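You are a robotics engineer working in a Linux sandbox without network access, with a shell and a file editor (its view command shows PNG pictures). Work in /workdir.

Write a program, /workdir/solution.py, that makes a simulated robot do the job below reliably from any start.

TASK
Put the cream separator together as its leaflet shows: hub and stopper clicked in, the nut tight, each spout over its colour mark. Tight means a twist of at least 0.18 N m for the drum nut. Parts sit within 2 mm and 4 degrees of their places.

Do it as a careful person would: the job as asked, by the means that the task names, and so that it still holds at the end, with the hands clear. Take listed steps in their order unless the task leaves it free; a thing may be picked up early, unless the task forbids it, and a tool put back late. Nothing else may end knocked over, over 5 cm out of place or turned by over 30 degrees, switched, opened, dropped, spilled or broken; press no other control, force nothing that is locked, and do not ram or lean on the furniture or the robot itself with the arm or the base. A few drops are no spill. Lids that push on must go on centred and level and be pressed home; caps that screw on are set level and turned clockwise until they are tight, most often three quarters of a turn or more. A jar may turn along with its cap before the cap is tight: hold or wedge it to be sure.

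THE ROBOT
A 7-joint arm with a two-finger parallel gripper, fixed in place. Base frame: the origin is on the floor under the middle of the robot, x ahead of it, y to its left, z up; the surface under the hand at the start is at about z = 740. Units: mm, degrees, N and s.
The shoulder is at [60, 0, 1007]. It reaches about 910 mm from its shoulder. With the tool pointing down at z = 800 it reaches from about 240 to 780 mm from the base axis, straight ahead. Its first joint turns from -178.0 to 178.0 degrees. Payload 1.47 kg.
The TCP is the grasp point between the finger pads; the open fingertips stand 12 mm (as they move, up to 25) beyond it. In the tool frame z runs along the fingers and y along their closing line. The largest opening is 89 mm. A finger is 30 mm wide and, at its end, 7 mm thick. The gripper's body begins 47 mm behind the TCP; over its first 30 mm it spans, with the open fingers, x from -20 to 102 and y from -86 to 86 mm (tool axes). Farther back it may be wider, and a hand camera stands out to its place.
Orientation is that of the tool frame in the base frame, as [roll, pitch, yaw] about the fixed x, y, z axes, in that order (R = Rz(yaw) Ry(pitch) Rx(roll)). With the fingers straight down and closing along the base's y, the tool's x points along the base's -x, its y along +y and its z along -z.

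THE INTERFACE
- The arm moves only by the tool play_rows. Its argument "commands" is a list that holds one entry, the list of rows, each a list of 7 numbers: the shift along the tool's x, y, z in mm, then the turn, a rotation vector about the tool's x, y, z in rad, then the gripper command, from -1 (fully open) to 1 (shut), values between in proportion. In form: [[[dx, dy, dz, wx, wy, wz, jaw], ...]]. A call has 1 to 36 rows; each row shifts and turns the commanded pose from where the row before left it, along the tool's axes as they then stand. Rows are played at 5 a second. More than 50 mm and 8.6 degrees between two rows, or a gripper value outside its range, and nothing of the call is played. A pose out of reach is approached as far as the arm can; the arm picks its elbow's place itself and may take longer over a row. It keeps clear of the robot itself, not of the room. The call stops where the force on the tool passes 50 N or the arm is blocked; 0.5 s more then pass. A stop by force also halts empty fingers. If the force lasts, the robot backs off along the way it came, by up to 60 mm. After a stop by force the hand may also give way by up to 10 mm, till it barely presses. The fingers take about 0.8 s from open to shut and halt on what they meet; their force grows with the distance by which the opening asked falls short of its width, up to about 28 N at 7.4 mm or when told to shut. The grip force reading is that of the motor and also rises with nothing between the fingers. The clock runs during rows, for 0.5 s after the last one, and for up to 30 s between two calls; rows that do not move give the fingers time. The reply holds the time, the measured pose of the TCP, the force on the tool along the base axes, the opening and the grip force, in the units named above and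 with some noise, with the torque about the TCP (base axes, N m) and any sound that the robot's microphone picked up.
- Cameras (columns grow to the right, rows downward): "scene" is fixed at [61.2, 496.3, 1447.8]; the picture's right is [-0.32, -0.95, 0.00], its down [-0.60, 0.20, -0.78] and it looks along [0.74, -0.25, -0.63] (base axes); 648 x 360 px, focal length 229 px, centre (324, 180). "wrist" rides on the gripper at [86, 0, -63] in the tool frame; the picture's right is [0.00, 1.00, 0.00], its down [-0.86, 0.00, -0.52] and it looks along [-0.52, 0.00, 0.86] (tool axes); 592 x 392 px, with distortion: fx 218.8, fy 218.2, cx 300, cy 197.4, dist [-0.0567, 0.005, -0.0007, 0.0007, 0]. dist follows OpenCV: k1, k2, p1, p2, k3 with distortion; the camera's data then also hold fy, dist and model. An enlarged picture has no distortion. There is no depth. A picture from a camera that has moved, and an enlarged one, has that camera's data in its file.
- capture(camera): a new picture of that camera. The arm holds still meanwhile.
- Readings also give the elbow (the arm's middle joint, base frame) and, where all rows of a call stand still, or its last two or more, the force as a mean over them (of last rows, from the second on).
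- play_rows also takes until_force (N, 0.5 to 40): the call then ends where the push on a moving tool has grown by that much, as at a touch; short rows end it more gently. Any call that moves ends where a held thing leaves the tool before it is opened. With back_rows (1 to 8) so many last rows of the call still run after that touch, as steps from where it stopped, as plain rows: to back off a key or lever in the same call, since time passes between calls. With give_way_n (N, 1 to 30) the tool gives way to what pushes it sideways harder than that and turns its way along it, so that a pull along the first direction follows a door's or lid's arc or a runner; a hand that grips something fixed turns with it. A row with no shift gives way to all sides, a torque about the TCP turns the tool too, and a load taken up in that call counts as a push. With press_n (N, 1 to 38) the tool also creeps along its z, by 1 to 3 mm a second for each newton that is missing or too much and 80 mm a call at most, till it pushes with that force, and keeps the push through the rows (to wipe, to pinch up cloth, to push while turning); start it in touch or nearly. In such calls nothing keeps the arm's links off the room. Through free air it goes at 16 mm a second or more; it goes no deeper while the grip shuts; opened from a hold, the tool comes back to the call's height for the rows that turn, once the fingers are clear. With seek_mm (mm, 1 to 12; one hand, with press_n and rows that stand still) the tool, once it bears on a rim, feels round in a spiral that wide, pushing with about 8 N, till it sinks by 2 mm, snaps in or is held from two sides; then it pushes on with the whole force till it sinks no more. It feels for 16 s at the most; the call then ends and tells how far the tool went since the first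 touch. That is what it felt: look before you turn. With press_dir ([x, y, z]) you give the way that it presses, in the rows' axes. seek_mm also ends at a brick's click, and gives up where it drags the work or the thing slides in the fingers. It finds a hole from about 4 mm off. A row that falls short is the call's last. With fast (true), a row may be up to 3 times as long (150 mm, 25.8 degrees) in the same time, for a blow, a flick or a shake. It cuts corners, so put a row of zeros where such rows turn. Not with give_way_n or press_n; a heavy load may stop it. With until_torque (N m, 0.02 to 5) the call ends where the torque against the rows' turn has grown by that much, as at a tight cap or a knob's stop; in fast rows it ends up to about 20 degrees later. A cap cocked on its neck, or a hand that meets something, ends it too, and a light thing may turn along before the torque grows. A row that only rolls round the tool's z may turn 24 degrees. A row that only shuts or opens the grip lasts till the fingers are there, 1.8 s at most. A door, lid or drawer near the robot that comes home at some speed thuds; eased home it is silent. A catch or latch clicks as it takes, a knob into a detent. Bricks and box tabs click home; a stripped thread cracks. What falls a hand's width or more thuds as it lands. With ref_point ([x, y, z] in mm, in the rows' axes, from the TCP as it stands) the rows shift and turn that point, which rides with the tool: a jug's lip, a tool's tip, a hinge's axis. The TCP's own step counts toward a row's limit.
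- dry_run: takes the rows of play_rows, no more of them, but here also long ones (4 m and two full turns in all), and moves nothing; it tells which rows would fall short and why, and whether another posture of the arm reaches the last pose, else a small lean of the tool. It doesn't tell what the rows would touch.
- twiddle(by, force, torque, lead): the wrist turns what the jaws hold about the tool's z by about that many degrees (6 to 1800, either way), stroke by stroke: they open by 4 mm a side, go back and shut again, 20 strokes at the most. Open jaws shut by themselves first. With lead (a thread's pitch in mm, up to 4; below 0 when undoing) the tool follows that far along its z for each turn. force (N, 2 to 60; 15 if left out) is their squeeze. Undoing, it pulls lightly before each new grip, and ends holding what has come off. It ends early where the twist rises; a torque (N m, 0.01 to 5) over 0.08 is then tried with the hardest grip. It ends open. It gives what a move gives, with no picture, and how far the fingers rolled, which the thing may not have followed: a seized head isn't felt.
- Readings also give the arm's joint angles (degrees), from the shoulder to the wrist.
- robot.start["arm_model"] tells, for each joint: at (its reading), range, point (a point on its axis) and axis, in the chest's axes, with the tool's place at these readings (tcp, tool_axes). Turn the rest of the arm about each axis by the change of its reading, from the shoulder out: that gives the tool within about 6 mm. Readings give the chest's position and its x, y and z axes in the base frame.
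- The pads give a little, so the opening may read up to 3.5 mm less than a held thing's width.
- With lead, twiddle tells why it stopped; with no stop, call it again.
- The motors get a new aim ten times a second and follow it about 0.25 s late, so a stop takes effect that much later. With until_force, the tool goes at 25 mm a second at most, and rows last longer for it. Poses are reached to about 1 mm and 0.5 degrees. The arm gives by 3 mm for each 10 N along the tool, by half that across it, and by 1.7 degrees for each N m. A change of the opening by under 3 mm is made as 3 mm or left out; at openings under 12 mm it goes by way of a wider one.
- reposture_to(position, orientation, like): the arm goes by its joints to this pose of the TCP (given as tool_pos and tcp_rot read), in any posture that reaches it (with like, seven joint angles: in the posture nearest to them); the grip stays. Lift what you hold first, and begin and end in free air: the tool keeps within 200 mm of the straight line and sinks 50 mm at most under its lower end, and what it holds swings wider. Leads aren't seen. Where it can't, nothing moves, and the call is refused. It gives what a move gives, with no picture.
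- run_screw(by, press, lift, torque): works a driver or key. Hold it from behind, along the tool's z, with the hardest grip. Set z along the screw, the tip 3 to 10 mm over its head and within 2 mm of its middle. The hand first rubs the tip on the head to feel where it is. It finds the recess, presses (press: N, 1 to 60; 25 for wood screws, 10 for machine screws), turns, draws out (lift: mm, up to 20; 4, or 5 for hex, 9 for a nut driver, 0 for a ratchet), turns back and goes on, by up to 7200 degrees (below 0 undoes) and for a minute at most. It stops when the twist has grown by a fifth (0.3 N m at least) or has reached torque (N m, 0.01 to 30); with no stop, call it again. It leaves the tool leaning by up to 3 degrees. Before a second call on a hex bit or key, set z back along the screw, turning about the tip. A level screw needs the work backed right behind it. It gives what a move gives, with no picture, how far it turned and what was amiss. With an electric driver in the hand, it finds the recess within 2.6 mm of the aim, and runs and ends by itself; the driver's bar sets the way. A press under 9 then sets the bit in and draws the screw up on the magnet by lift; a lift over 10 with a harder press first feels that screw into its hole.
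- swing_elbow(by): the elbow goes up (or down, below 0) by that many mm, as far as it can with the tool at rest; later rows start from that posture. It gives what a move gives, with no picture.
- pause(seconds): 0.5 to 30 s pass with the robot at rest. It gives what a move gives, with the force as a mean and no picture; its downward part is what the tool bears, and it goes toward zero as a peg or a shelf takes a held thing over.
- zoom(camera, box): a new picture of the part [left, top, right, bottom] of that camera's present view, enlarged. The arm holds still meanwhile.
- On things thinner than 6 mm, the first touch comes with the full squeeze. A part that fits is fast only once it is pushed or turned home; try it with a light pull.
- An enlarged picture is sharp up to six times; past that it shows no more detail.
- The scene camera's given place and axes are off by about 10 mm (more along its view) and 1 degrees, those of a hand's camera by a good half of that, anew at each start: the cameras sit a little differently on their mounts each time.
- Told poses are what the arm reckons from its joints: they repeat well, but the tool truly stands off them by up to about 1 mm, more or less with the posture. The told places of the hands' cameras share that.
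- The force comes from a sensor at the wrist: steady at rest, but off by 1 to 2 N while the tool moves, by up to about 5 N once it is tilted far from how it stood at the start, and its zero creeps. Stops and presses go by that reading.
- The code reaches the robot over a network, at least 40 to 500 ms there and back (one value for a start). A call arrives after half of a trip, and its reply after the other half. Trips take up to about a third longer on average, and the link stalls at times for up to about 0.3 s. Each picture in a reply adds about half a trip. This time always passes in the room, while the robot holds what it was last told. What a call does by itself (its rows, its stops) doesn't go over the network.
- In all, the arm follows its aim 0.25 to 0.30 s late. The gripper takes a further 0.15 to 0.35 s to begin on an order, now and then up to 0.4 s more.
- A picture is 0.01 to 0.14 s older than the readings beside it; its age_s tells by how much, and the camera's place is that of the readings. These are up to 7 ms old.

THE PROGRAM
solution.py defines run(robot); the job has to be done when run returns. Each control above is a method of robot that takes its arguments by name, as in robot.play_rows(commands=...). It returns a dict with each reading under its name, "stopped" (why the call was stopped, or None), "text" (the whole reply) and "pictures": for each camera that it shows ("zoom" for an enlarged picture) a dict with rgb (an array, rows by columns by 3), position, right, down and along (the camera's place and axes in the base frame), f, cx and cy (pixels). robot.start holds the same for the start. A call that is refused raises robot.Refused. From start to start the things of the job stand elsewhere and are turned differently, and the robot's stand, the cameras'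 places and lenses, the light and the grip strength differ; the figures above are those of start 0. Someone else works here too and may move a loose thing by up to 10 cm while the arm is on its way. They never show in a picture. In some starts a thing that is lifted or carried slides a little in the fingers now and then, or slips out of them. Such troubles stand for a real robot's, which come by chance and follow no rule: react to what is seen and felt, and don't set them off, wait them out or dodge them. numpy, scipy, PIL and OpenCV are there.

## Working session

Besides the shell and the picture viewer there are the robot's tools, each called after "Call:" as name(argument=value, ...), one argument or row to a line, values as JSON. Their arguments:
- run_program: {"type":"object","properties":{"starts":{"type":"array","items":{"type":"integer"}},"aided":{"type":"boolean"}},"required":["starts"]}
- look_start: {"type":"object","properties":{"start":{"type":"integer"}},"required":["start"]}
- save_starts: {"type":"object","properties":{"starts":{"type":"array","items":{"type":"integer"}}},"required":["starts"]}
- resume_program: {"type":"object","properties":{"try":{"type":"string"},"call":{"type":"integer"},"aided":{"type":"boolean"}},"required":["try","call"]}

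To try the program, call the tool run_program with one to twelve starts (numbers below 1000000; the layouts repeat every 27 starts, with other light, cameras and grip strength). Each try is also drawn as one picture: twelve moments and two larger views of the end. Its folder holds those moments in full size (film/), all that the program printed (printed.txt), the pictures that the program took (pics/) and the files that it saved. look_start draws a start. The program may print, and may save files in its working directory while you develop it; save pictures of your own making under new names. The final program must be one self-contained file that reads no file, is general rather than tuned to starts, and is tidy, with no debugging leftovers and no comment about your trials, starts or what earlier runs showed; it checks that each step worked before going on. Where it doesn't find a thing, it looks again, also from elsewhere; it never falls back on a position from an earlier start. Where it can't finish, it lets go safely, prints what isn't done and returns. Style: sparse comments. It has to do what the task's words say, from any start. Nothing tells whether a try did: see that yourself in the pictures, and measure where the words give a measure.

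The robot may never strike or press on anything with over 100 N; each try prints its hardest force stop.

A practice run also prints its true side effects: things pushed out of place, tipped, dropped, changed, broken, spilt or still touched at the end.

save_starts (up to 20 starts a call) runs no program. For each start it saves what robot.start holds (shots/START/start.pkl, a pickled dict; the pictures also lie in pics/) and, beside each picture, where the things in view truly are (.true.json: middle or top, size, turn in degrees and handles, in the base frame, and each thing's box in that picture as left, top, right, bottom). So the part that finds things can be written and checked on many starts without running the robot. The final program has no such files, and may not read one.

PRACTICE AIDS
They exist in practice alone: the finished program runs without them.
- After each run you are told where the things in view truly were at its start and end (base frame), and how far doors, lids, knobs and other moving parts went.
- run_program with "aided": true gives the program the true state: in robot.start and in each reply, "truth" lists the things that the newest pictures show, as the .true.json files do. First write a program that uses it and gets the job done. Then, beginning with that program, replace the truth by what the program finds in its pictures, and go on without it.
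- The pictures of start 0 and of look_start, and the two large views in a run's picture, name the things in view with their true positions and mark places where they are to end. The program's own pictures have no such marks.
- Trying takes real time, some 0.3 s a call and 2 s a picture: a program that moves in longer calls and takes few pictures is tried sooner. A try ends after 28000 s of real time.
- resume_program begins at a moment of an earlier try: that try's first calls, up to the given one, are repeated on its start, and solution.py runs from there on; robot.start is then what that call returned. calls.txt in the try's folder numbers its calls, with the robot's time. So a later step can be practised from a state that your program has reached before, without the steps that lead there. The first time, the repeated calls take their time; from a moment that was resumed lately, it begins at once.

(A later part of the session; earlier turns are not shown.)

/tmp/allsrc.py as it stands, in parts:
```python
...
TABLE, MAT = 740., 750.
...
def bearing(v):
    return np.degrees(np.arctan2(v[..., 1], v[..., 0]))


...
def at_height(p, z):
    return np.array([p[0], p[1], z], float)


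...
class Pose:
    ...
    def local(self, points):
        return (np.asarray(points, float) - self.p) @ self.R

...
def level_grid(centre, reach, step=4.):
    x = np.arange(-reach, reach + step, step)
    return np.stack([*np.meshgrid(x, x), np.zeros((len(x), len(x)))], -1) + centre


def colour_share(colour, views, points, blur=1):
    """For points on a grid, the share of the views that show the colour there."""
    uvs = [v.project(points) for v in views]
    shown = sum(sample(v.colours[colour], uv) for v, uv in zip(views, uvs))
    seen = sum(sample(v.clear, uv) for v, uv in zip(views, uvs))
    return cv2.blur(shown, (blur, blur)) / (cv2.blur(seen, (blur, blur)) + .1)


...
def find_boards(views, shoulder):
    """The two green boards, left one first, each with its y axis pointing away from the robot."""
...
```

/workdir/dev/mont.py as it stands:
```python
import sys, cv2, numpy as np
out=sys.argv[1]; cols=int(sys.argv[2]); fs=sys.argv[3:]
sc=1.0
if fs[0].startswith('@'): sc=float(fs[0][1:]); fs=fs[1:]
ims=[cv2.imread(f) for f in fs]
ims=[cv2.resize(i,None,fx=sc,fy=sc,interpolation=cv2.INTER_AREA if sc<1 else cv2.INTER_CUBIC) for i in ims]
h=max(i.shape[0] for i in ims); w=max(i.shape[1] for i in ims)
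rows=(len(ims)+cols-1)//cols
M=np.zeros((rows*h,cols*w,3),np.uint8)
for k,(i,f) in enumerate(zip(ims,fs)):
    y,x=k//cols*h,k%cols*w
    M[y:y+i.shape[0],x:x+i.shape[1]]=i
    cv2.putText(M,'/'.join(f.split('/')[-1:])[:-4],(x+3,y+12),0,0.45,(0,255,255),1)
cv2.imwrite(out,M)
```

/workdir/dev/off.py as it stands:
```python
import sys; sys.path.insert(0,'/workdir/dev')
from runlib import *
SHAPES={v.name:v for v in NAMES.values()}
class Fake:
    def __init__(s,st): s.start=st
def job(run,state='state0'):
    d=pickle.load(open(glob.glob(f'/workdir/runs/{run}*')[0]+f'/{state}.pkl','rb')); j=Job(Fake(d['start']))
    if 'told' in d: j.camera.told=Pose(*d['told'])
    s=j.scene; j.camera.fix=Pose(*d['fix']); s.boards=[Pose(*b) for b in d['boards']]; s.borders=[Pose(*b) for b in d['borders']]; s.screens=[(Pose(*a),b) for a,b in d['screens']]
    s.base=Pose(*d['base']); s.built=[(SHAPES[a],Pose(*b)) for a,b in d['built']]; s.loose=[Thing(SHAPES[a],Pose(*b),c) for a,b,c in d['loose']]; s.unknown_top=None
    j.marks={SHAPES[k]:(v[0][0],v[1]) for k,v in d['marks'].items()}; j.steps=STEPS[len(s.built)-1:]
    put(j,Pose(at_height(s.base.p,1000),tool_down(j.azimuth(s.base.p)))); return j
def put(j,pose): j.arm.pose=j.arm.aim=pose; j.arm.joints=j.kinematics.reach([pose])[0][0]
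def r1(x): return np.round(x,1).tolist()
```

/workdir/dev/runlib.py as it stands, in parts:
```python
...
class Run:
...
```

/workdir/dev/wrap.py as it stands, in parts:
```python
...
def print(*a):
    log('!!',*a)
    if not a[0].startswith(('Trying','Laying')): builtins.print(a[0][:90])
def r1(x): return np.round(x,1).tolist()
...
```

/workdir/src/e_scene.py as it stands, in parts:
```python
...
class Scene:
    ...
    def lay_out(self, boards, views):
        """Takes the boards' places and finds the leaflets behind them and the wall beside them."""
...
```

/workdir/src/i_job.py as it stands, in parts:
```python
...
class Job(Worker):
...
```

View /tmp/m7.png

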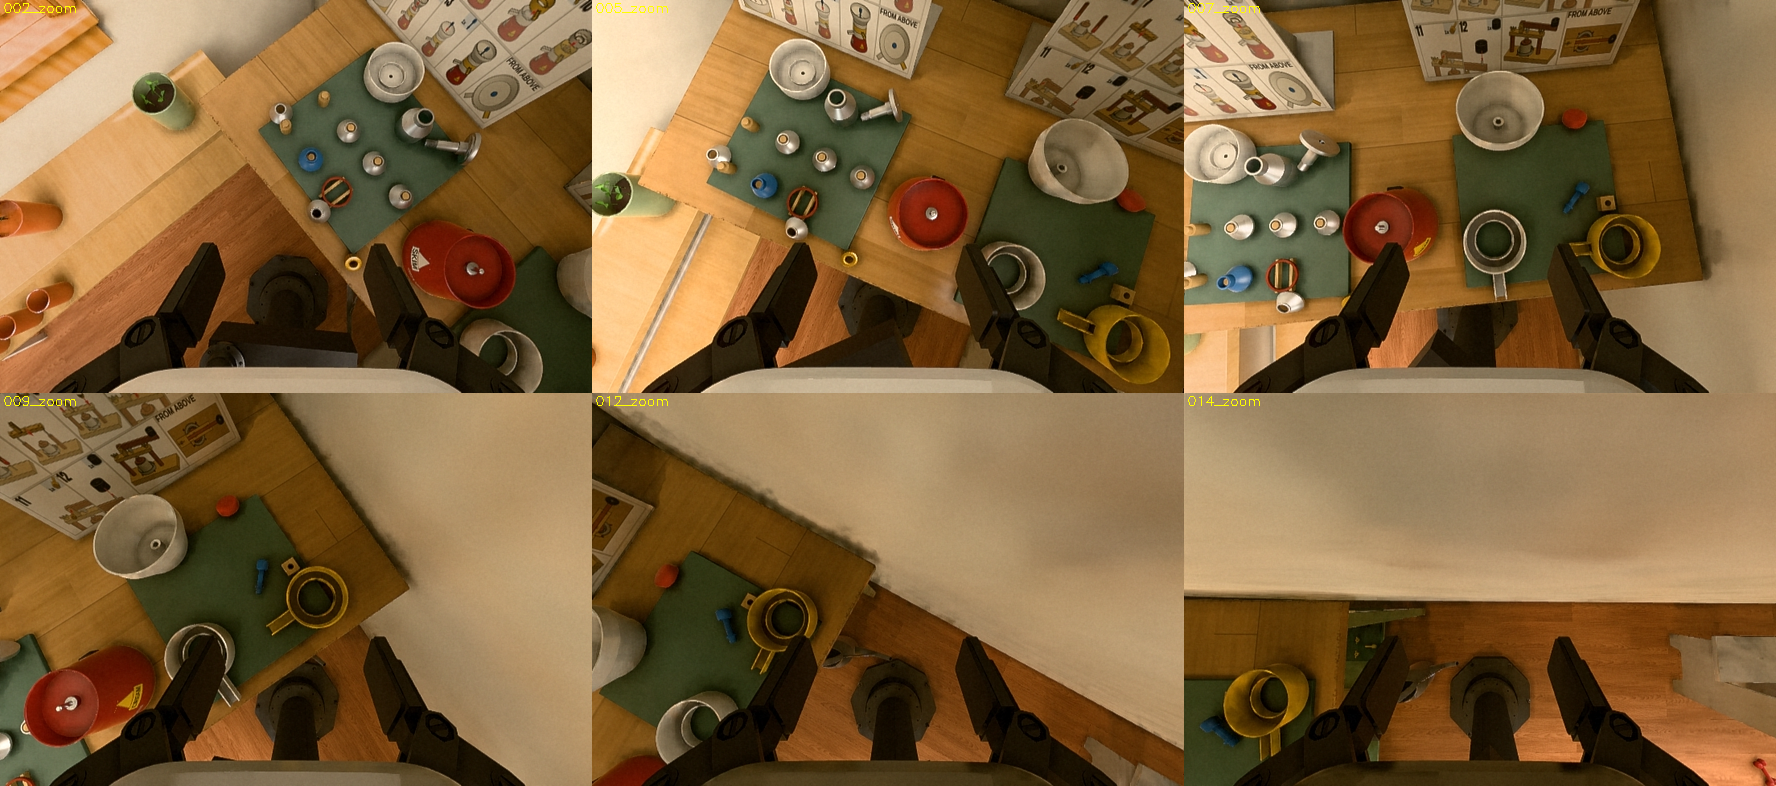

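View /tmp/m8.png

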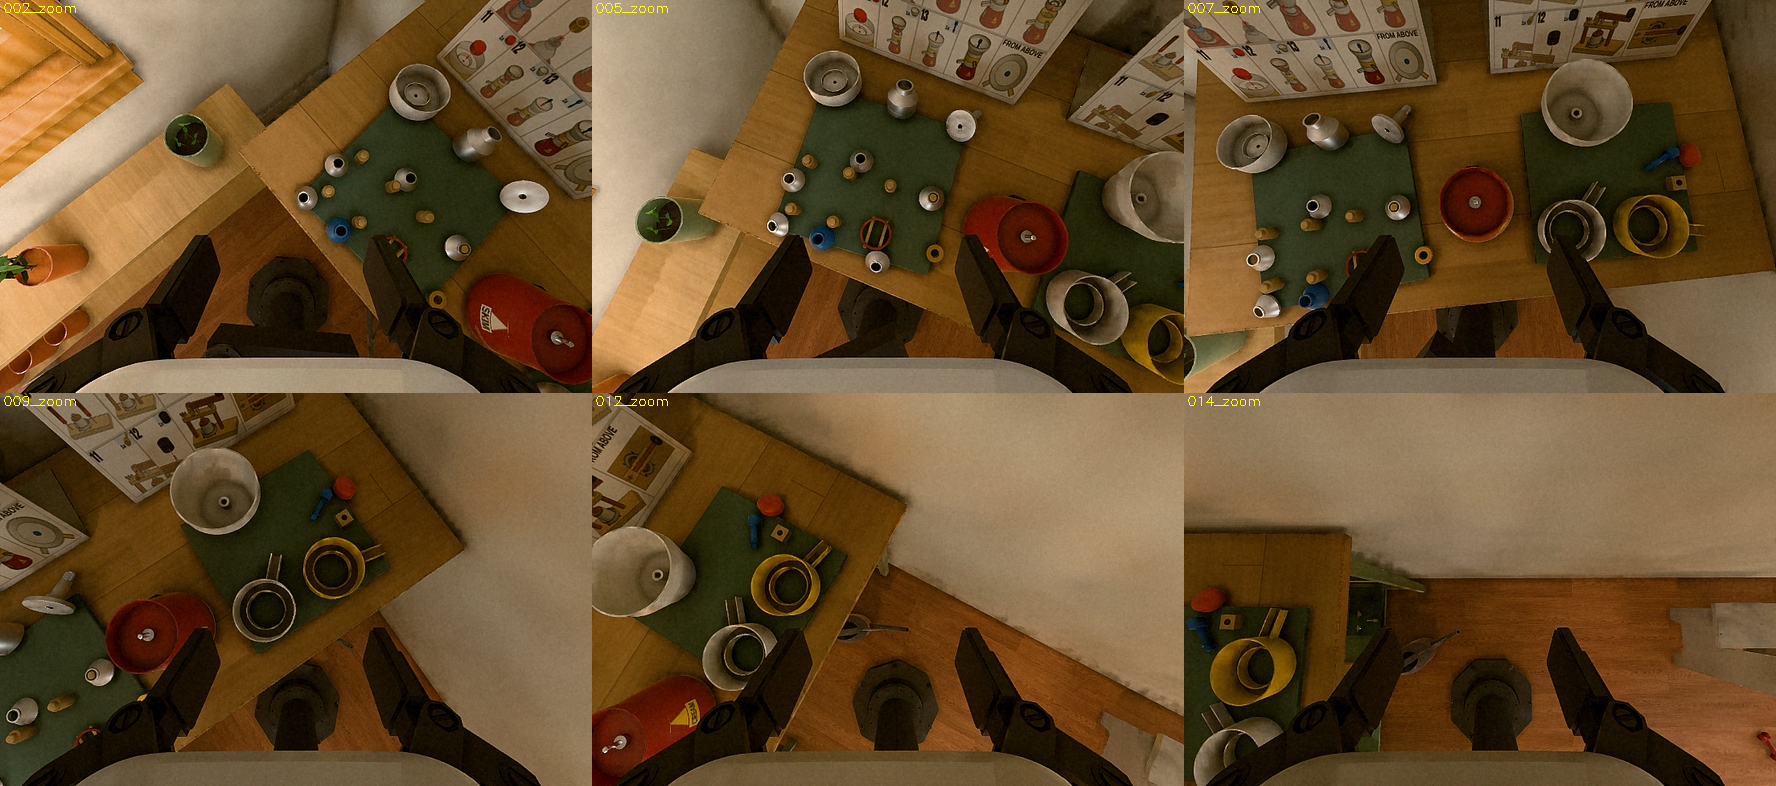

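```bash
cd /workdir && cat > /tmp/a.py <<'E'
from off import *
for name in ('049_start7','049_start8','049_start10'):
    r=Run(name); ks=sorted(r.pics); j=Job(Fake(r.d['start'])); sh=j.scene.shoulder
    print(name, 'start',r.d['start']['tool_pos'],r.d['start']['tcp_rot'],'shoulder',r1(sh))
    views=[r[k] for k in ks[:6]]
    grid = level_grid(at_height(sh, MAT), 950, 3.)
    cs=colour_share('green', views, grid)
    mask = cv2.morphologyEx(np.uint8(cs > .42), cv2.MORPH_OPEN, np.ones((4, 4)))
    m2=cv2.morphologyEx(mask, cv2.MORPH_CLOSE, np.ones((13, 13)))
    count, labels = cv2.connectedComponents(m2)
    for label in range(1,count):
        c,s,y=cv2.minAreaRect(np.float32(grid[labels == label][:, :2]))
        if max(s)>60: print('  ',r1(c),r1(s),round(y))
    cv2.imwrite(f'/tmp/g{name}.png',np.uint8(np.dstack([cs*255,cs*255,m2*120+cs*130]).clip(0,255))[::-1])
    b=find_boards(views,sh)
    if b:
        j.scene.lay_out(b,views)
        for bo in j.scene.borders: print('  border',r1(bo.p),round(bearing(bo.R[:,1])),'shoulder dist',round(-bo.local(sh)[1]))
        print([r1(m[1]) if len(m)>1 else m for m in r.d['moves'][:16]] if False else r.d['moves'][:2])
E
./py /tmp/a.py; python3 dev/mont.py /tmp/m.png 3 /tmp/g049*.png; cat dev/wrap.py | head -120
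```

```text
049_start7 start [354.7, 399.2, 1094.5] [180.0, 0.0, -180.0] shoulder [60.0, 0.1, 1007.0]
   [526.8, 237.3] [309.7, 324.6] 45
   [149.2, 635.4] [315.0, 323.3] 41
   [-297.8, 713.2] [75.5, 107.3] 82
  border [315.4, 785.5, 740.0] 42 shoulder dist 716
  border [720.6, 448.9, 740.0] 48 shoulder dist 777
  border [759.5, 0.6, 740.0] -46 shoulder dist 490
[(13, 'move', array([ 377.5, -318.8, 1029.8]), array([[ 5.75231114e-01, -7.05871571e-01,  4.13345487e-01],
       [-5.73226675e-01, -7.08339838e-01, -4.11905151e-01],
       [ 5.83541211e-01, -8.32667268e-17, -8.12083527e-01]]), array([409.16041964, 447.71429747, 931.62584058]), array([[-1.8369702e-16, -1.0000000e+00,  0.0000000e+00],
       [-1.0000000e+00,  1.8369702e-16,  0.0000000e+00],
       [ 0.0000000e+00,  0.0000000e+00, -1.0000000e+00]]), array([ 494. , -203.2, 1010.2]), array([[ 0.47522588, -0.75968902,  0.44388394],
       [-0.76646087, -0.6051803 , -0.21516163],
       [ 0.43208575, -0.2379693 , -0.86986925]]), array([-0.3,  0. , -0.3]), 'stopped in row 10: the force on the tool passed its limit at 58 N (the readings are from after the stop); the commanded pose is now the measured one'), (14, 'move', array([ 494. , -203.2, 1010.2]), array([[ 0.47522588, -0.75968902,  0.44388394],
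       [-0.76646087, -0.6051803 , -0.21516163],
       [ 0.43208575, -0.2379693 , -0.86986925]]), array([ 494. , -203.2, 1040.2]), array([[ 0.47522588, -0.75968902,  0.44388394],
       [-0.76646087, -0.6051803 , -0.21516163],
       [ 0.43208575, -0.2379693 , -0.86986925]]), array([ 493.6, -203.6, 1040.8]), array([[ 0.47696066, -0.75962402,  0.44213106],
       [-0.76626935, -0.60577969, -0.21415474],
       [ 0.4305111 , -0.23664809, -0.87100969]]), array([0.1, 0. , 0.1]), None)]
049_start8 start [246.5, 325.0, 1043.3] [180.0, 0.0, -179.9] shoulder [60.1, 0.1, 1007.0]
   [676.9, 177.9] [234.0, 326.9] 43
   [533.6, 74.6] [75.0, 75.0] 90
   [242.8, 532.3] [315.2, 323.3] 50
   [-223.5, 629.2] [81.1, 94.3] 74
049_start10 start [317.7, 359.9, 1038.2] [-180.0, 0.1, 179.9] shoulder [60.0, 0.0, 1007.0]
   [528.2, -378.3] [249.0, 131.8] 4
   [478.2, -210.5] [311.1, 177.9] 7
   [536.6, 310.5] [325.8, 321.1] 84
   [-599.8, 705.4] [127.1, 147.1] 50
   [216.2, 726.3] [61.5, 67.9] 45
   [-312.7, 783.9] [134.6, 227.0] 82


# ================= development wrapper (not part of the final program)
import pickle, time, traceback
NAMES={'separator housing':HOUSING,'rubber gasket':GASKET,'cone disc':DISC,'long necked disc':NECKED,'drum hood':HOOD,'skim milk spout':SKIM,'cream spout':CREAM,'float chamber':CHAMBER,'hollow float':FLOAT,'milk bowl':BOWL,'drum nut':NUT,'drum hub':HUB,'milk stopper':STOPPER}
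class DEV: t0=time.time(); truth=[]; time=0; n=0; job=None; pics=[]
import builtins
def log(*a):
    with open('log.txt','a') as f: builtins.print('[%4.0f|%3d]'%(DEV.time,DEV.n),*a,file=f)
def print(*a):
    log('!!',*a)
    if not a[0].startswith(('Trying','Laying')): builtins.print(a[0][:90])
def r1(x): return np.round(x,1).tolist()
class Spy:
    def __init__(s,robot): s._r=robot
    def __getattr__(s,k):
        f=getattr(s._r,k)
        if k in('start','Refused'): return f
        def g(**kw):
            d=f(**kw); DEV.n+=1
            if d.get('truth') and k=='zoom': DEV.truth=d['truth']
            DEV.time=d.get('time_s',DEV.time)
            extra=[l for l in d['text'].split('\n') if l.startswith(('heard','fingers rolled','strokes'))]
            if extra or (d.get('stopped') and not('until_force' in kw and 'changed by as much' in d['stopped'])): log('     .',k,DEV.n,(d.get('stopped') or '')[:70],extra,d.get('tool_pos'),'F',d.get('wrist_force'),'w',d.get('grip_width'))
            if k=='zoom': DEV.pics.append((DEV.n,d['pictures']['zoom'],DEV.job.arm.opening,d.get('truth')))
            return d
        return g
def terr(shape,pose):
    c=[]
    for t in DEV.truth:
        if NAMES.get(t['name']) is shape:
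            m=np.array(t['centre'])-(27.5*heading(t['yaw']-90) if shape.has_chute else 0); c.append((norm(pose(shape.middle)-m),pose(shape.middle)-m,t))
    if not c: return 'no truth'
    _,d,t=min(c,key=lambda x:x[0])
    return 'err %s tilt %.1f/%d'%(r1(d),pose.tilt,t['tilt'])+(' yaw %.1f'%wrap(bearing(pose.R[:,0])-t['yaw']+90) if shape.has_chute else '')
def draw(view,items,name):
    im=np.ascontiguousarray(cv2.resize(np.clip(view.rgb,0,255).astype(np.uint8)[...,::-1],None,fx=1.5,fy=1.5,interpolation=cv2.INTER_CUBIC)); items=[tuple(i) for i in items]
    for k,(sh,po) in enumerate(items):
        p,uv,n,w=view.outline(sh,po,items[:k]+items[k+1:])
        for (u,v),ww in zip(uv,w): cv2.circle(im,(int(((u+.5)*1.5-.5)*16),int(((v+.5)*1.5-.5)*16)),16,(255,0,255) if ww>.55 else (255,255,0),-1,cv2.LINE_AA,4)
    cv2.imwrite('o%03d_%s.jpg'%(DEV.n,name.replace(' ','_')),im)
def hook(name,cls=Job):
    def deco(after):
        f=getattr(cls,name)
        def g(self,*a,**k):
            r=f(self,*a,**k)
            try: after(self,r,*a,**k)
            except Exception: log(traceback.format_exc())
            return r
        setattr(cls,name,g)
    return deco
@hook('align_camera')
def _(j,r,*a): log('camera',r1(j.camera.fix.p),r1(np.degrees(rotvec(j.camera.fix.R))),'base',r1(j.scene.base.p),terr(HOUSING,j.scene.base))
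@hook('get_bearings')
def _(j,r): log('register',r1(j.camera.told.p),r1(j.arm.offset.p),np.degrees(rotvec(j.arm.offset.R)).round(2))
@hook('survey')
def _(j,views,*a):
    T={}
    for n,p,w,tr in DEV.pics[-len(views):]:
        for t in tr or []: T[t['name'],tuple(t['centre'])]=t
    DEV.truth=list(T.values())
    log('survey; boards',[(r1(b.p[:2]),r1(bearing(b.R[:,0]))) for b in j.scene.boards],'screens',[r1(b.local(s[0].p)[:2]) for b,s in zip(j.scene.boards+j.scene.boards[1:],j.scene.screens)])
    if len(j.steps)==16: save(j,'state0.pkl')
    for t in j.scene.loose: log('   ',t.shape.name,r1(t.middle),'%.2f'%t.score,terr(*t))
@hook('search')
def _(j,r,shapes,*a): log('search',[s.name for s in shapes],[(t.shape.name,r1(t.middle),'%.2f'%t.score,terr(*t)) for t in r])
@hook('plan')
def _(j,r,thing,seats=()):
    w,c=r
    if w is None: return log('  plan',thing.shape.name,None)
    T=thing.pose*w.tool; log('  plan',thing.shape.name,'cost %.1f'%c,'w',w.grip.width,'lean %.0f'%angle(w.tool.axis,-UP),'tool tilt %.0f'%angle(T.axis,-UP),r1(T.p),'q',np.degrees(j.kinematics.reach([T])[0][0]).round().astype(int).tolist())
_settle=settle
def settle(*a,**k):
    DEV.settled=_settle(*a,**k); return DEV.settled
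_confirm=Job.confirm
def confirm(j,thing):
    try:
        r=_confirm(j,thing); log('  confirm',thing.shape.name,'moved %.1f'%r,'%.2f'%DEV.settled.score,terr(*thing)); draw(thing.views[0],[thing]+j.scene.others(thing)+j.scene.pegs,'see_'+thing.shape.name); return r
    except Mishap:
        log('  confirm FAILED %.2f'%DEV.settled.score,terr(*DEV.settled)); draw(DEV.settled.views[0],[DEV.settled],'miss_'+thing.shape.name); raise
Job.confirm=confirm
@hook('close_on')
def _(j,r,thing,grip,tool): log('  gripped w',j.arm.opening,'short %.1f'%((tool.p-j.arm.pose.p)@tool.axis),'q',np.degrees(j.arm.joints).round().astype(int).tolist())
_polish=polish
def polish(*a,**k):
    DEV.best=_polish(*a,**k); return DEV.best
_sight=Job.sight_held
def sight_held(j,view):
    old=j.held.pose; r=_sight(j,view); sh,po=j.held
    log('  held %.2f'%DEV.best.score,'shift',r1(po(sh.middle)-old(sh.middle)),'turn %.1f'%angle(po.axis,old.axis),terr(sh,view.tool*po)); DEV.hv=view; return r
Job.sight_held=sight_held
DEV.moves=[]
for _n in('move','feel'):
    def _w(f,_n=_n):
        def g(arm,*poses,**k):
            a=arm.pose; r=f(arm,*poses,**k)
            if poses: DEV.moves.append((DEV.n,_n,a.p,a.R,poses[-1].p,poses[-1].R,arm.pose.p,arm.pose.R,arm.force,arm.stopped))
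            return r
        return g
    setattr(Arm,_n,_w(getattr(Arm,_n)))
_fit=fit
def fit(*a,**k):
    DEV.fitted=_fit(*a,**k); return DEV.fitted
@hook('place_tower')
def _(j,r,views,*a,**k):
    log('  tower',r,'%.2f'%DEV.fitted[1],r1(j.scene.base.p),terr(HOUSING,j.scene.base))
    if views: draw(views[-1],j.scene.others()+list(k.get('others',())),'tower')
@hook('lower')
def _(j,r,h,*a): log('  lowered',r,[r1(m[6]-j.goal(h).p) for m in DEV.moves if m[1]=='feel' and m[0]>DEV.sighted],'F',r1(j.arm.force),'w',j.arm.opening)
@hook('sight')
def _(j,r,*a): DEV.sighted=DEV.n
@hook('inspect')
def _(j,r,shape,h):
    t,ok=r; log('  inspect',ok,'%.2f'%t.score,r1(t.pose.p-j.scene.base.p-UP*h),terr(*t),'views',len(t.views)); draw(t.views[-1],[t],'inspect_'+shape.name)
@hook('gauge')
def _(j,r,*a):
    s=j.scene; log('  gauge',[(int(bearing(v.pose.p-s.base.p)-j.azimuth(s.base.p)),int(angle(v.pose.p-s.base((0,0,s.top/2)),UP))) for v in r],terr(HOUSING,s.base)[:22],' '.join('%s %+.1f%+.1f'%(a.name[:7],*b.p[:2]) for a,b in s.showing if a in ROAMING))
@hook('nudge')
def _(j,r,sh,seat,off): log('  nudge %.0f'%off,r1(seat-j.scene.base.p))
@hook('pinch_gasket')
```

View /tmp/m.png

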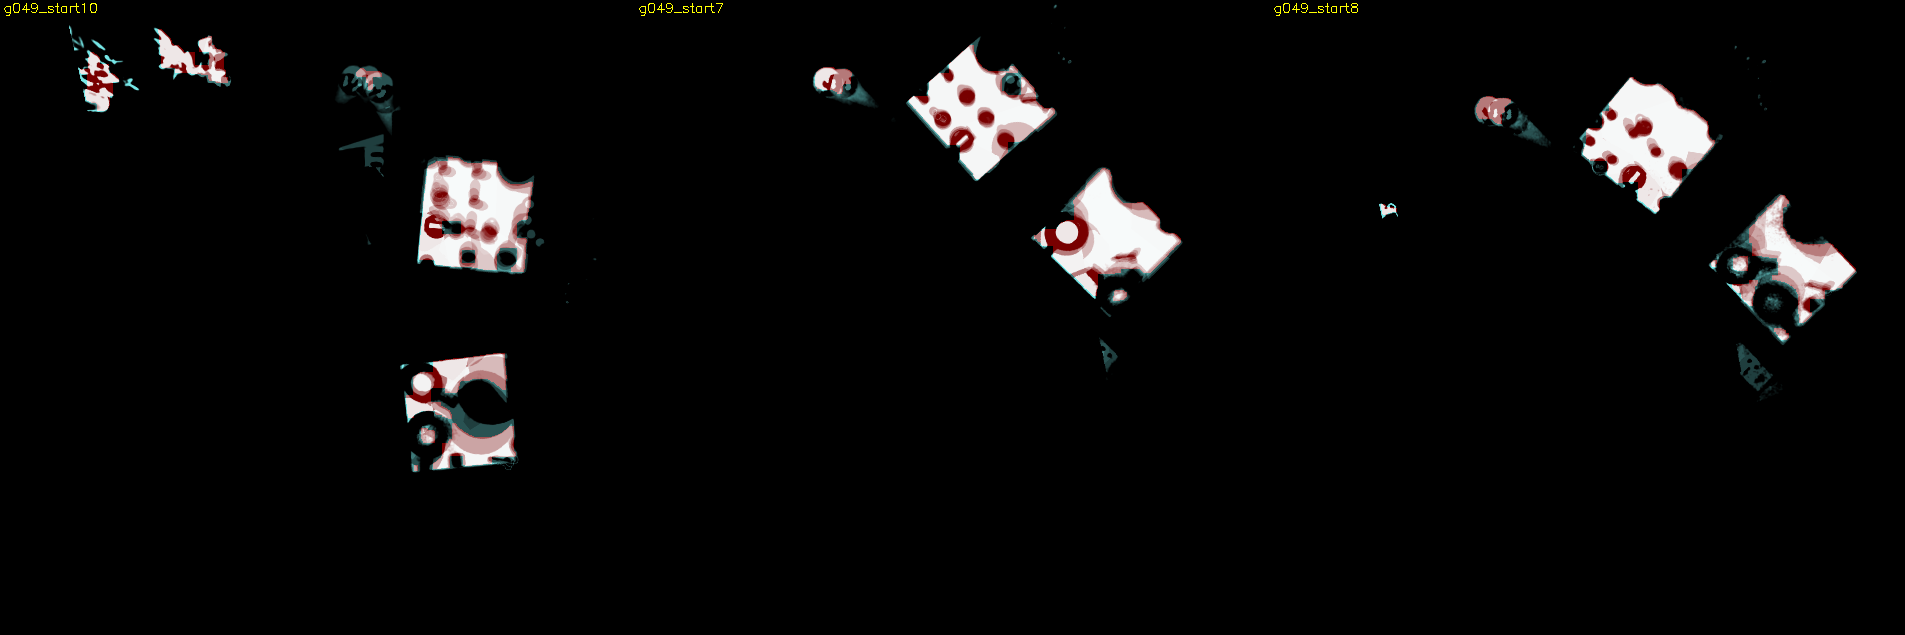

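```bash
cd /workdir && cat src/a_geom.py src/b_shapes.py src/g_grips.py src/f_arm.py
```

```text
"""Assembles the cream separator, finding every part with the wrist camera."""
from collections import Counter
from functools import cached_property
from itertools import product
from typing import NamedTuple

import cv2
import numpy as np
from scipy.optimize import least_squares
from scipy.spatial import cKDTree
from scipy.spatial.transform import Rotation

UP = np.array([0., 0., 1.])
X_AXIS, Y_AXIS = np.eye(3)[:2]
TABLE, MAT = 740., 750.


# ---------------------------------------------------------------- geometry

def unit(v):
    v = np.asarray(v, float)
    return v / np.maximum(np.linalg.norm(v, axis=-1, keepdims=True), 1e-12)


def norm(v):
    return np.linalg.norm(v, axis=-1)


def spin(rotvec):
    return Rotation.from_rotvec(rotvec).as_matrix()


def turn(axis, degrees):
    return spin(unit(axis) * np.radians(degrees))


def rotvec(R):
    return Rotation.from_matrix(R).as_rotvec()


def heading(degrees):
    a = np.radians(degrees)
    return np.stack([np.cos(a), np.sin(a), 0 * a], -1)


def bearing(v):
    return np.degrees(np.arctan2(v[..., 1], v[..., 0]))


def wrap(degrees):
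    return (degrees + 180) % 360 - 180


def angle(a, b):
    return np.degrees(np.arccos(np.clip(np.sum(unit(a) * unit(b), -1), -1, 1)))


def at_height(p, z):
    return np.array([p[0], p[1], z], float)


def swing(a, b):
    """The shortest rotation that takes direction a to direction b."""
    axis = np.cross(a, b)
    if norm(axis) < 1e-9:
        axis = np.cross(a, X_AXIS if abs(a[0]) < .9 else Y_AXIS)
    return turn(axis, angle(a, b))


def tool_down(yaw, pitch=0.):
    """Fingers down with the camera toward `yaw`, then leaning by `pitch` to point that way."""
    x = heading(yaw)
    return np.c_[x, np.cross(-UP, x), -UP] @ turn(Y_AXIS, pitch)


class Pose:
    def __init__(self, p=(0, 0, 0), R=np.eye(3)):
        self.p, self.R = np.array(p, float), np.array(R, float)

    @property
    def axis(self):
        return self.R[:, 2]

    @property
    def tilt(self):
        return float(angle(self.axis, UP))

    def __call__(self, points):
        return np.asarray(points, float) @ self.R.T + self.p

    def __mul__(self, other):
        return Pose(self(other.p), self.R @ other.R)

    def local(self, points):
        return (np.asarray(points, float) - self.p) @ self.R

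    def inverse(self):
        return Pose(-self.p @ self.R, self.R.T)

    def shifted(self, d):
        return Pose(self.p + d, self.R)

    def turned(self, R, about):
        return Pose(about + R @ (self.p - about), R @ self.R)


def corners(boxes):
    return np.stack([boxes[:, [i, j, k], [0, 1, 2]] for i in (0, 1) for j in (0, 1) for k in (0, 1)], 1)


def box_distance(points, boxes):
    """Signed distance of each point from the nearest of the boxes (low and high corner)."""
    p = points[..., None, :]
    d = np.maximum(boxes[:, 0] - p, p - boxes[:, 1])
    return (norm(np.maximum(d, 0)) + np.minimum(d.max(-1), 0)).min(-1)


def height_over(points, boxes):
    """How far each point keeps above the boxes, or from them where it is beside them."""
    p = points[..., None, :]
    beside = norm(np.maximum(np.maximum(boxes[:, 0] - p, p - boxes[:, 1])[..., :2], 0)) - 2
    over = p[..., 2] - boxes[:, 1, 2]
    return np.where(beside < 0, over, np.hypot(beside, np.maximum(over, 0))).min(-1)


def boxes_block(boxes, points, eye):
    """Whether any box lies on the line from each point to the eye."""
    d = eye - points
    d = np.where(np.abs(d) < 1e-9, 1e-9, d)[:, None]
    a, b = (boxes[:, 0] - points[:, None]) / d, (boxes[:, 1] - points[:, None]) / d
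    near, far = np.minimum(a, b).max(-1), np.maximum(a, b).min(-1)
    return ((near < far) & (far > 0) & (near < 1)).any(1)


# ---------------------------------------------------------------- shapes of the parts

class Shape:
    """A body of revolution, given by its section (radius, height), counter-clockwise, and bars fixed to it."""

    def __init__(self, name, colour, section, bars=(), bar_frame=Pose(), rests=(0,)):
        self.name, self.colour, self.rests = name, colour, rests
        self.bars, self.bar_frame = np.array(bars, float).reshape(-1, 2, 3), bar_frame
        self.has_chute = bool(bars and section)
        self.a = np.array(section, float).reshape(-1, 2)
        self.b = np.roll(self.a, -1, 0)
        self.normal = unit((self.b - self.a)[:, ::-1] * [1, -1])
        self.radius, self.height = self.a.max(0) if section else np.abs(self.bars).max((0, 1))[::2]
        self.middle = np.array([0, 0, self.height / 2])
        self.extent = np.hypot(self.radius, self.height / 2)
        self.step = np.clip(self.radius / 9, 2, 5)
        rows = [*self._round_creases(), *self._bar_creases()]
        self.crease, self.tangent, *self.faces, self.bend = map(np.array, zip(*rows))
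        self.skin, self.skin_normal = self._make_skin(self.step * 1.6)
        self.cloud = self._make_cloud()
        self.bounds = np.array([[self.cloud.min(0), self.cloud.max(0)]])
        self.girth = np.array([self.a[self.a[:, 1] >= z - 1, 0].max(initial=0) for z in range(int(self.height) + 1)])
        self.sketches = None

    def _round_creases(self):
        """Points on the creases: place, direction, the two faces' normals and the angle between them."""
        for (r, z), m, n in zip(self.a, np.roll(self.normal, 1, 0), self.normal):
            bend = np.degrees(np.arctan2(m[0] * n[1] - m[1] * n[0], m @ n))
            if r > 0 and abs(bend) > 12:
                for out in heading(np.linspace(0, 360, int(max(16, 2 * np.pi * r / self.step)), endpoint=False)):
                    yield out * r + UP * z, np.cross(UP, out), out * m[0] + UP * m[1], out * n[0] + UP * n[1], bend

    def _bar_creases(self):
        axes = self.bar_frame.R.T
        for box, k, i, j in product(self.bars, range(3), (0, 1), (0, 1)):
            length = box[1, k] - box[0, k]
            count = int(length / (self.step + length / 60) + .4)
            for t in (np.arange(count) + .5) / max(count, 1):
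                p = np.roll([box[0, k] + t * length, box[i, k - 2], box[j, k - 1]], k)
                yield self.bar_frame(p), axes[k], axes[k - 2] * (2 * i - 1), axes[k - 1] * (2 * j - 1), 90.

    def _make_skin(self, step):
        points, normals = [np.zeros((0, 3))], [np.zeros((0, 3))]
        for a, b, n in zip(self.a, self.b, self.normal):
            count = int(norm(b - a) / step + .7)
            for r, z in a + (b - a) * ((np.arange(count) + .5) / max(count, 1))[:, None]:
                if r > 0:
                    out = heading(np.linspace(0, 360, int(2 * np.pi * r / step) + 3)[1:])
                    points.append(out * r + UP * z)
                    normals.append(out * n[0] + UP * n[1])
        return np.vstack(points), np.vstack(normals)

    def _make_cloud(self):
        points = np.vstack([self.crease[self.bend > 0], self.skin])
        return points[np.unique(np.round(points / (1.5 * self.step)), axis=0, return_index=True)[1]]

    def blocks(self, points, eye):
        """Whether the body lies between each point and the eye (both in its own frame)."""
        d = eye - points
        nr, nz = self.normal.T
        gap = np.sum(self.normal * self.a, 1) - nz * points[:, 2:]
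        slope = nz * d[:, 2:]
        A = nr ** 2 * np.sum(d[:, :2] ** 2, 1)[:, None] - slope ** 2
        B = nr ** 2 * np.sum(d[:, :2] * points[:, :2], 1)[:, None] + gap * slope
        C = nr ** 2 * np.sum(points[:, :2] ** 2, 1)[:, None] - gap ** 2
        root = np.sqrt(np.maximum(B * B - A * C, 0))
        t = (np.stack([root, -root]) - B) / np.where(np.abs(A) < 1e-9, 1e-9, A)
        r = np.hypot(points[:, :1] + t * d[:, :1], points[:, 1:2] + t * d[:, 1:2]) - self.a[:, 0]
        z = points[:, 2:] + t * d[:, 2:] - self.a[:, 1]
        along = z * nr - r * nz
        on = (np.abs(r * nr + z * nz) < .01) & (along >= 0) & (along <= norm(self.b - self.a))
        hit = (on & (t > 0) & (t < 1)).any((0, 2))
        return hit | boxes_block(self.bars, self.bar_frame.local(points), self.bar_frame.local(eye))

    def edges(self, eye):
        """Points, directions and weights of the edges that show from the eye."""
        front = [np.sum(f * (eye - self.crease), 1) > 0 for f in self.faces]
        outline = (front[0] != front[1]) & (self.bend > 0)
        keep = outline | (front[0] & front[1] & (np.abs(self.bend) > 30))
        inner = np.where(self.bend > 0, .5, .2) * np.minimum(np.abs(self.bend) / 90, 1) ** 2
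        points, tangents = [self.crease[keep]], [self.tangent[keep]]
        lifts, weights = [unit(self.faces[0] + self.faces[1])[keep]], [np.where(outline, 1, inner)[keep]]
        for a, b, n in zip(self.a, self.b, self.normal):
            count = int(norm(b - a) / self.step + .3)
            cosine = n @ (a - [0, eye[2]]) / max(n[0] * np.hypot(eye[0], eye[1]), 1e-9)
            if count and n[0] > .05 and abs(cosine) < 1:
                rz = a + (b - a) * ((np.arange(count) + .5) / count)[:, None]
                for side in (-1, 1):
                    out = heading(bearing(eye) + side * np.degrees(np.arccos(cosine)))
                    points.append(out * rz[:, :1] + UP * rz[:, 1:])
                    tangents.append(np.tile(UP * n[0] - out * n[1], (count, 1)))
                    lifts.append(np.tile(out * n[0] + UP * n[1], (count, 1)))
                    weights.append(np.ones(count))
        points, tangents, lifts, weights = map(np.concatenate, (points, tangents, lifts, weights))
        keep = ~self.blocks(points + .2 * lifts, eye)
        return points[keep], tangents[keep], weights[keep]

    def surface(self, eye):
        points = (self.skin + .2 * self.skin_normal)[np.sum(self.skin_normal * unit(eye - self.skin), 1) > .3]
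        points = points[::len(points) // 120 + 1]
        return points[~self.blocks(points, eye)]

    def sketch(self, degrees):
        """A few edge points, their directions and surface points, as seen that far off the axis."""
        if self.sketches is None:
            rows = []
            for a in np.radians(np.arange(3, 180, 6)):
                eye = self.middle + 350 * np.array([np.sin(a), 0, np.cos(a)])
                (p, t, w), skin = self.edges(eye), self.surface(eye)
                w = np.cumsum(w * (norm(p[:, :2]) < self.radius + .1) * norm(np.cross(t, unit(eye - p))))
                pick = np.searchsorted(w, (np.arange(44) + .5) / 44 * w[-1])
                spread = np.linspace(0, len(skin) - 1, 16).astype(int)
                rows.append(np.vstack([p[pick], p[pick] + .5 * t[pick], skin[spread]]) - self.middle)
            self.sketches = np.float32(rows)
        return self.sketches[np.minimum(degrees // 6, 29).astype(int)]

    def lowest(self, R):
        """Height of the lowest point over the body's origin, for an orientation."""
        return np.min(self.a[:, 1] * R[2, 2] - self.a[:, 0] * np.sqrt(max(1 - R[2, 2] ** 2, 0)))


SPIGOT = [(50.3, 6), (50.3, 0), (52.2, 0), (54.1, 2), (54.1, 6.3), (57.5, 6.3)]
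SPOUT = [(36, 6)] + SPIGOT + [(57.5, 42), (54.7, 42), (54.7, 9), (38.5, 9), (38.5, 20.3), (36, 20.3)]
CHUTE = [[(0, 7.7, 0), (56, 9.9, 14.3)], [(0, -9.9, 0), (56, -7.7, 14.3)]], Pose((56, 0, 10.5), turn(Y_AXIS, 6))
CONE = [(23.5, 0), (25, 0), (25, 2.8), (13, 16.2), (12, 16.2)]

HOUSING = Shape('housing', 'red', [
    (0, 0), (76, 0), (76, 10), (57.15, 81), (57.15, 96), (54.5, 96), (54.5, 78.2), (10, 78.2), (10, 84.3),
    (3.9, 84.3), (3.9, 99.2), (3.05, 100.2), (0, 100.2)])
HUB = Shape('hub', 'grey', [
    (4.2, 16), (4.2, 1), (5, 0), (31, 0), (31, 8), (25.8, 8), (25.8, 9.8), (12, 9.8), (12, 23.7), (8.9, 23.7),
    (8.9, 60), (7.8, 60), (7.8, 80), (0, 80), (0, 16)], rests=(0, 108))
GASKET = Shape('gasket', 'red', [(27, 0), (31, 0), (31, 4), (27, 4)])
DISC = Shape('cone disc', 'grey', CONE + [(12, 18), (9.6, 18), (9.6, 13.9), (12, 13.9)])
NECKED = Shape('long necked disc', 'blue', CONE + [(12, 24), (9.6, 24), (9.6, 13.9), (12, 13.9)])
HOOD = Shape('hood', 'grey', [
    (27.7, 0), (31.1, 0), (31.1, 30), (17.1, 45), (17.1, 54), (13.6, 54), (13.6, 44), (27.7, 29)])
NUT = Shape('nut', 'yellow', [(8.6, 0), (17, 0), (17, 12), (8.6, 12)])
SKIM = Shape('skim milk spout', 'grey', SPOUT, *CHUTE)
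CREAM = Shape('cream spout', 'yellow', SPOUT, *CHUTE)
CHAMBER = Shape('float chamber', 'grey', [(0, 6)] + SPIGOT + [
    (57.5, 32), (54.7, 32), (54.7, 9), (28.5, 9), (28.5, 15), (26.2, 15), (26.2, 9), (0, 9)])
FLOAT = Shape('float', 'red', [(0, 0), (21, 0), (24, 3), (24, 13), (21, 16), (0, 16)])
BOWL = Shape('milk bowl', 'grey', [(0, 6)] + SPIGOT + [
    (80, 46.5), (80, 66), (77, 66), (77, 47.5), (55, 9), (10.8, 9), (10.8, 25), (5.8, 25), (5.8, 9), (0, 9)])
STOPPER = Shape('stopper', 'blue', [
    (0, 0), (4, 0), (5.3, 2), (5.3, 12), (8.2, 12), (8.2, 16), (5.2, 16), (5.2, 50), (8, 50), (11, 53), (11, 67),
    (8, 70), (0, 70)], rests=(0, 90))
# These sit with some play, so their places are measured.
ROAMING = HOOD, SKIM, CREAM, CHAMBER, FLOAT, BOWL, STOPPER
PEG = Shape('peg', 'warm', [(0, 0), (12, 0), (12, 21), (7, 21), (7, 27), (0, 27)])
PEGS = [(x, -10.5, 0) for x in (-129, -43, 43, 129)] + [(x, -111, 0) for x in (-129, -43)]
SLAB = [(-164.5, -159.5, -10), (164.5, 159.5, 0)]
BOARDS = [Shape('drum board', 'green', (), [SLAB, [(26, -144, 0), (32, -78, 8)], [(54, -144, 0), (60, -78, 8)]]),
          Shape('spout board', 'green', (), [SLAB, [(121, -34, 0), (149, -6, 15)]])]



# ---------------------------------------------------------------- ways to take a part

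class Grip(NamedTuple):
    radius: float     # of the point between the pads
    height: float     # of that point over the part's base
    reaches: tuple    # how far the finger ends may go beyond that point
    width: float
    slack: float      # how much wider the fingers come in
    lean: float       # the most that the hand may lean about the closing line
    cost: float = 0.

    @property
    def opening(self):
        return self.width + self.slack

    @property
    def parting(self):
        """The opening at which the part is let go."""
        return 14. if self.shallow and self.radius else self.width + 8

    @property
    def shallow(self):
        """So low a rim that the fingers have to go right down to the surface."""
        return self.reaches[-1] <= 3


RIM = Grip(0, 2, (6, 4, 2), 50, 8, 12)
GRIPS = {
    HUB: [Grip(0, 52, (14, 9, 6), 18, 16, 80), Grip(0, 68, (9,), 16, 16, 80, 1), Grip(0, 42, (9, 6), 18, 16, 80, 4)],
    GASKET: [Grip(26.7, 3, (3,), 8.8, 7.2, 0)],
    DISC: [RIM],
    NECKED: [RIM, Grip(0, 22, (3.5,), 24.6, 10, 20, 2)],
    HOOD: [Grip(0, 22, (15, 10), 62, 12, 40), Grip(0, 51, (5.5,), 35, 10, 20, 2)],
    NUT: [Grip(0, 9, (7, 5), 34, 10, 36)],
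    SKIM: [Grip(55.2, 36, (20, 16, 12), 4.6, 16, 30)],
    CREAM: [Grip(55.2, 36, (20, 14), 4.6, 16, 30)],
    CHAMBER: [Grip(55.2, 26, (14,), 4.6, 16, 48)],
    FLOAT: [Grip(0, 12, (5,), 48, 10, 36)],
    BOWL: [Grip(0, 21, (9,), 21.6, 14, 16), Grip(77.8, 60, (11,), 4.5, 16, 36, 3)],
    STOPPER: [Grip(0, 60, (9, 6.5, 4.5), 22, 12, 72)],
}


class Grasp(NamedTuple):
    grip: Grip
    tool: Pose        # in the part's frame
    cost: float


def grasps(thing):
    """All the ways to take the thing as it lies."""
    up = thing.pose.R[2]
    lying = abs(up[2]) < .6
    if not lying:
        up = UP * np.sign(up[2])
    found = []
    for grip in GRIPS[thing.shape]:
        if lying:
            turns = [bearing(up) + 90 + roll for roll in (0, -12, 12, -24, 24, -36, 36)]
            leans = [side * lean for lean in range(30, 151, 6) for side in (-1, 1)]
        else:
            turns = range(0, 360 if grip.radius else 180, 15)
            leans = [lean + 180 * (up[2] < 0) for lean in np.arange(-80, 81, 4) if abs(lean) <= grip.lean
                     and (abs(lean) < 10 or lean % 8 == 0 or abs(lean) > grip.lean - 4)]
        for yaw, lean, flip, reach in product(turns, leans, (0, 180), grip.reaches):
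            R = tool_down(yaw - 90, lean) @ turn(UP, flip)
            slope = np.arctan2(-R[:, 0] @ up, -R[:, 2] @ up)
            if abs(slope) > np.radians(62):
                continue
            sine, cosine = max(abs(np.sin(slope)), 1e-6), np.cos(slope)
            side = np.clip(15 - reach * (1 - .6 * cosine) / sine, 0, 10)
            depth = (reach - (15 - side) * sine) / cosine
            if grip.shallow:
                side, depth = 0, reach
            pad = np.array([np.sign(slope) * side, 0, finger_tip(grip.width) - depth])
            cost = grip.cost + (np.degrees(slope) / (40 if lying else .45 * grip.lean + 6)) ** 2
            cost += 1.5 * grip.reaches.index(reach) + (abs(R[:, 1] @ up) / .3) ** 2
            found.append(Grasp(grip, Pose(heading(yaw) * grip.radius + UP * grip.height - R @ pad, R), cost))
    return found


def cheapest(costs, extra):
    """The index with the least sum of cost and extra(index), working out few extras; None if all are infinite."""
    best, least = None, np.inf
    for i in np.argsort(costs):
        if costs[i] >= least:
            break
        total = costs[i] + extra(i)
        if total < least:
            best, least = i, total
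    return best, least


def crowding(gap, least, ample):
    return np.inf if gap < least else 8 * max(1 - (gap - least) / (ample - least), 0) ** 2


# ---------------------------------------------------------------- the arm

FULLY_OPEN = 88.8


class Kinematics:
    """The arm's joints, for telling beforehand which poses it reaches."""

    def __init__(self, start):
        model = start['arm_model']
        self.rest, self.limits = np.radians(model['at']), np.radians(model['range'])
        self.points, self.axes = np.array(model['point']) + start['chest position'], unit(model['axis'])
        self.tool = reported_pose(start)
        self.cross = np.cross(np.eye(3)[None], self.axes[:, None])
        self.shoulder = self.points[0]

    def forward(self, q):
        R, t = np.tile(np.eye(3), (len(q), 1, 1)), np.zeros((len(q), 3))
        points, axes = [], []
        for point, axis, K, a in zip(self.points, self.axes, self.cross, (q - self.rest).T[..., None, None]):
            points.append(R @ point + t)
            axes.append(R @ axis)
            R = R @ (np.eye(3) + np.sin(a) * K + (1 - np.cos(a)) * (K @ K))
            t = points[-1] - R @ point
        return R @ self.tool.p + t, R @ self.tool.R, np.stack(points, 1), np.stack(axes, 1)

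    def solve(self, p, R, q=None):
        """Joint angles for the poses, elbow up, and how ill each suits the arm (inf: out of reach)."""
        p, R = np.reshape(p, (-1, 3)), np.reshape(R, (-1, 3, 3))
        fresh = q is None
        if fresh:
            q = np.tile(np.radians([0., 10, 0, 100, 0, 80, 0]), (len(p), 1))
            q[:, 0] = np.radians(bearing(p - 240 * R[:, :, 2] - self.shoulder))
            q[:, 6] = q[:, 0] - np.arctan2(R[:, 1, 0] + R[:, 0, 1], R[:, 0, 0] - R[:, 1, 1])
        q, free = np.array(q, float).reshape(-1, 7), [0, 1, 3, 4, 5, 6]
        for _ in range(24):
            now, axes_now, points, axes = self.forward(q)
            error = np.c_[p - now, 250 * rotvec(R @ axes_now.transpose(0, 2, 1))]
            J = np.concatenate([np.cross(axes, now[:, None] - points), 250 * axes], 2)[:, free]
            step = np.linalg.solve(J @ J.transpose(0, 2, 1) + 100 * np.eye(6), J @ error[..., None])[..., 0]
            q[:, free] += step * np.minimum(1, .4 / (np.abs(step).max(1, keepdims=True) + 1e-9))
            q[:, :6] = np.clip(q[:, :6], *self.limits[:6].T)
        if fresh:
            q[:, 6] = np.radians(wrap(np.degrees(q[:, 6])))
        a = np.degrees(q)
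        strain = sum(np.maximum(x, 0) ** 2 for x in (
            (np.abs(a[:, 6]) - 135) / 22, (a[:, 3] - 128) / 14, (35 - a[:, 3]) / 15, (np.abs(a[:, 4]) - 70) / 30,
            (22 - a[:, 5]) / 12, (a[:, 5] - 125) / 20, (190 - norm((points[:, 4] - self.shoulder)[:, :2])) / 50))
        return q, np.where((norm(error) < 1) & (np.abs(a[:, 6]) < 168), strain, np.inf)

    def reach(self, poses):
        return self.solve([pose.p for pose in poses], [pose.R for pose in poses])

    def links(self, q):
        return self.forward(q[None])[2][0]


class Arm:
    def __init__(self, robot):
        self.robot = robot
        self.kinematics = Kinematics(robot.start)
        self.jaw, self.clicks, self.offset = -1., 0, Pose()
        self.note(robot.start)

    def note(self, reply):
        pose, self.opening = reported_pose(reply), reply['grip_width']
        self.aim = self.pose = Pose(pose.p + self.offset.p, self.offset.R @ pose.R)
        self.joints = np.radians(reply['joint angles'])
        self.force = np.array(reply.get('mean force', reply['wrist_force']), float)
        self.twist = reply['wrist_torque'][2]
        self.stopped = reply['stopped']
        self.clicks += any(line.startswith('heard') and ('snap' in line or 'click' in line)
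                           for line in reply['text'].splitlines())

    def rows(self, poses, step, degrees=8.):
        rows, here = [], self.aim
        for pose in poses:
            twist = rotvec(here.R.T @ pose.R)
            count = int(max(norm(pose.p - here.p) / step, np.degrees(norm(twist)) / degrees)) + 1
            for i in range(count):
                shift = (pose.p - here.p) @ here.R @ spin(twist * i / count) / count
                rows.append([*shift, *twist / count, self.jaw])
            here = pose
        return rows

    def play(self, rows, **options):
        """Plays the rows; tells whether they ran to their end."""
        for i in range(0, len(rows), 36):
            part, aim = np.array(rows[i:i + 36], float), self.aim
            self.note(self.robot.play_rows(commands=[part.tolist()], **options))
            if self.stopped:
                break
            for row in part:
                aim = aim * Pose(row[:3], spin(row[3:6]))
            # Rows go on from the commanded pose, which the measured one only scatters about.
            off, twist = self.pose.p - aim.p, rotvec(self.pose.R @ aim.R.T)
            if norm(off) < 2.2 and np.degrees(norm(twist)) < 1:
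                share = .3 * (np.abs(part[:, :3]).sum() > 2)
                self.aim = Pose(aim.p + share * off, spin(share * twist) @ aim.R)
        return not self.stopped

    def move(self, *poses, step=20.):
        return self.play(self.rows(poses, step))

    def shift(self, d):
        return self.move(self.aim.shifted(d), step=10.)

    def trim(self, pose):
        """The joints scatter a little at each move: steps on until they happen to stand very near the pose."""
        for _ in range(12):
            off = pose.p - self.pose.p
            if norm(off[:2]) < .35 and abs(off[2]) < .8:
                break
            self.play([[*(.5 * off @ self.pose.R), 0, 0, 0, self.jaw]])

    def ease_off(self, direction, slowly, then):
        """Moves along a direction, slowly at first."""
        near, far = (self.aim.shifted(direction * d) for d in (slowly, then))
        self.play(self.rows([near], slowly / 4) + self.rows([far], 10.))

    def feel(self, *poses, force=3., step=2.):
        """Moves slowly until the tool meets something; tells whether it did."""
        return not self.play(self.rows(poses, step, 2.), until_force=force)

    def rest(self, rows=1, **options):
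        self.play([[0, 0, 0, 0, 0, 0, self.jaw]] * rows, **options)

    def grip(self, opening):
        self.jaw = float(np.clip(1 - 2 * opening / FULLY_OPEN, -1, 1))
        for _ in range(3):
            self.rest()
            if not self.stopped:
                break

    def jump(self, pose, joints):
        angles = Rotation.from_matrix(pose.R).as_euler('xyz', degrees=True)
        try:
            self.note(self.robot.reposture_to(
                position=pose.p.tolist(), orientation=angles.tolist(), like=np.degrees(joints).tolist()))
        except self.robot.Refused:
            return False
        return not self.stopped
```

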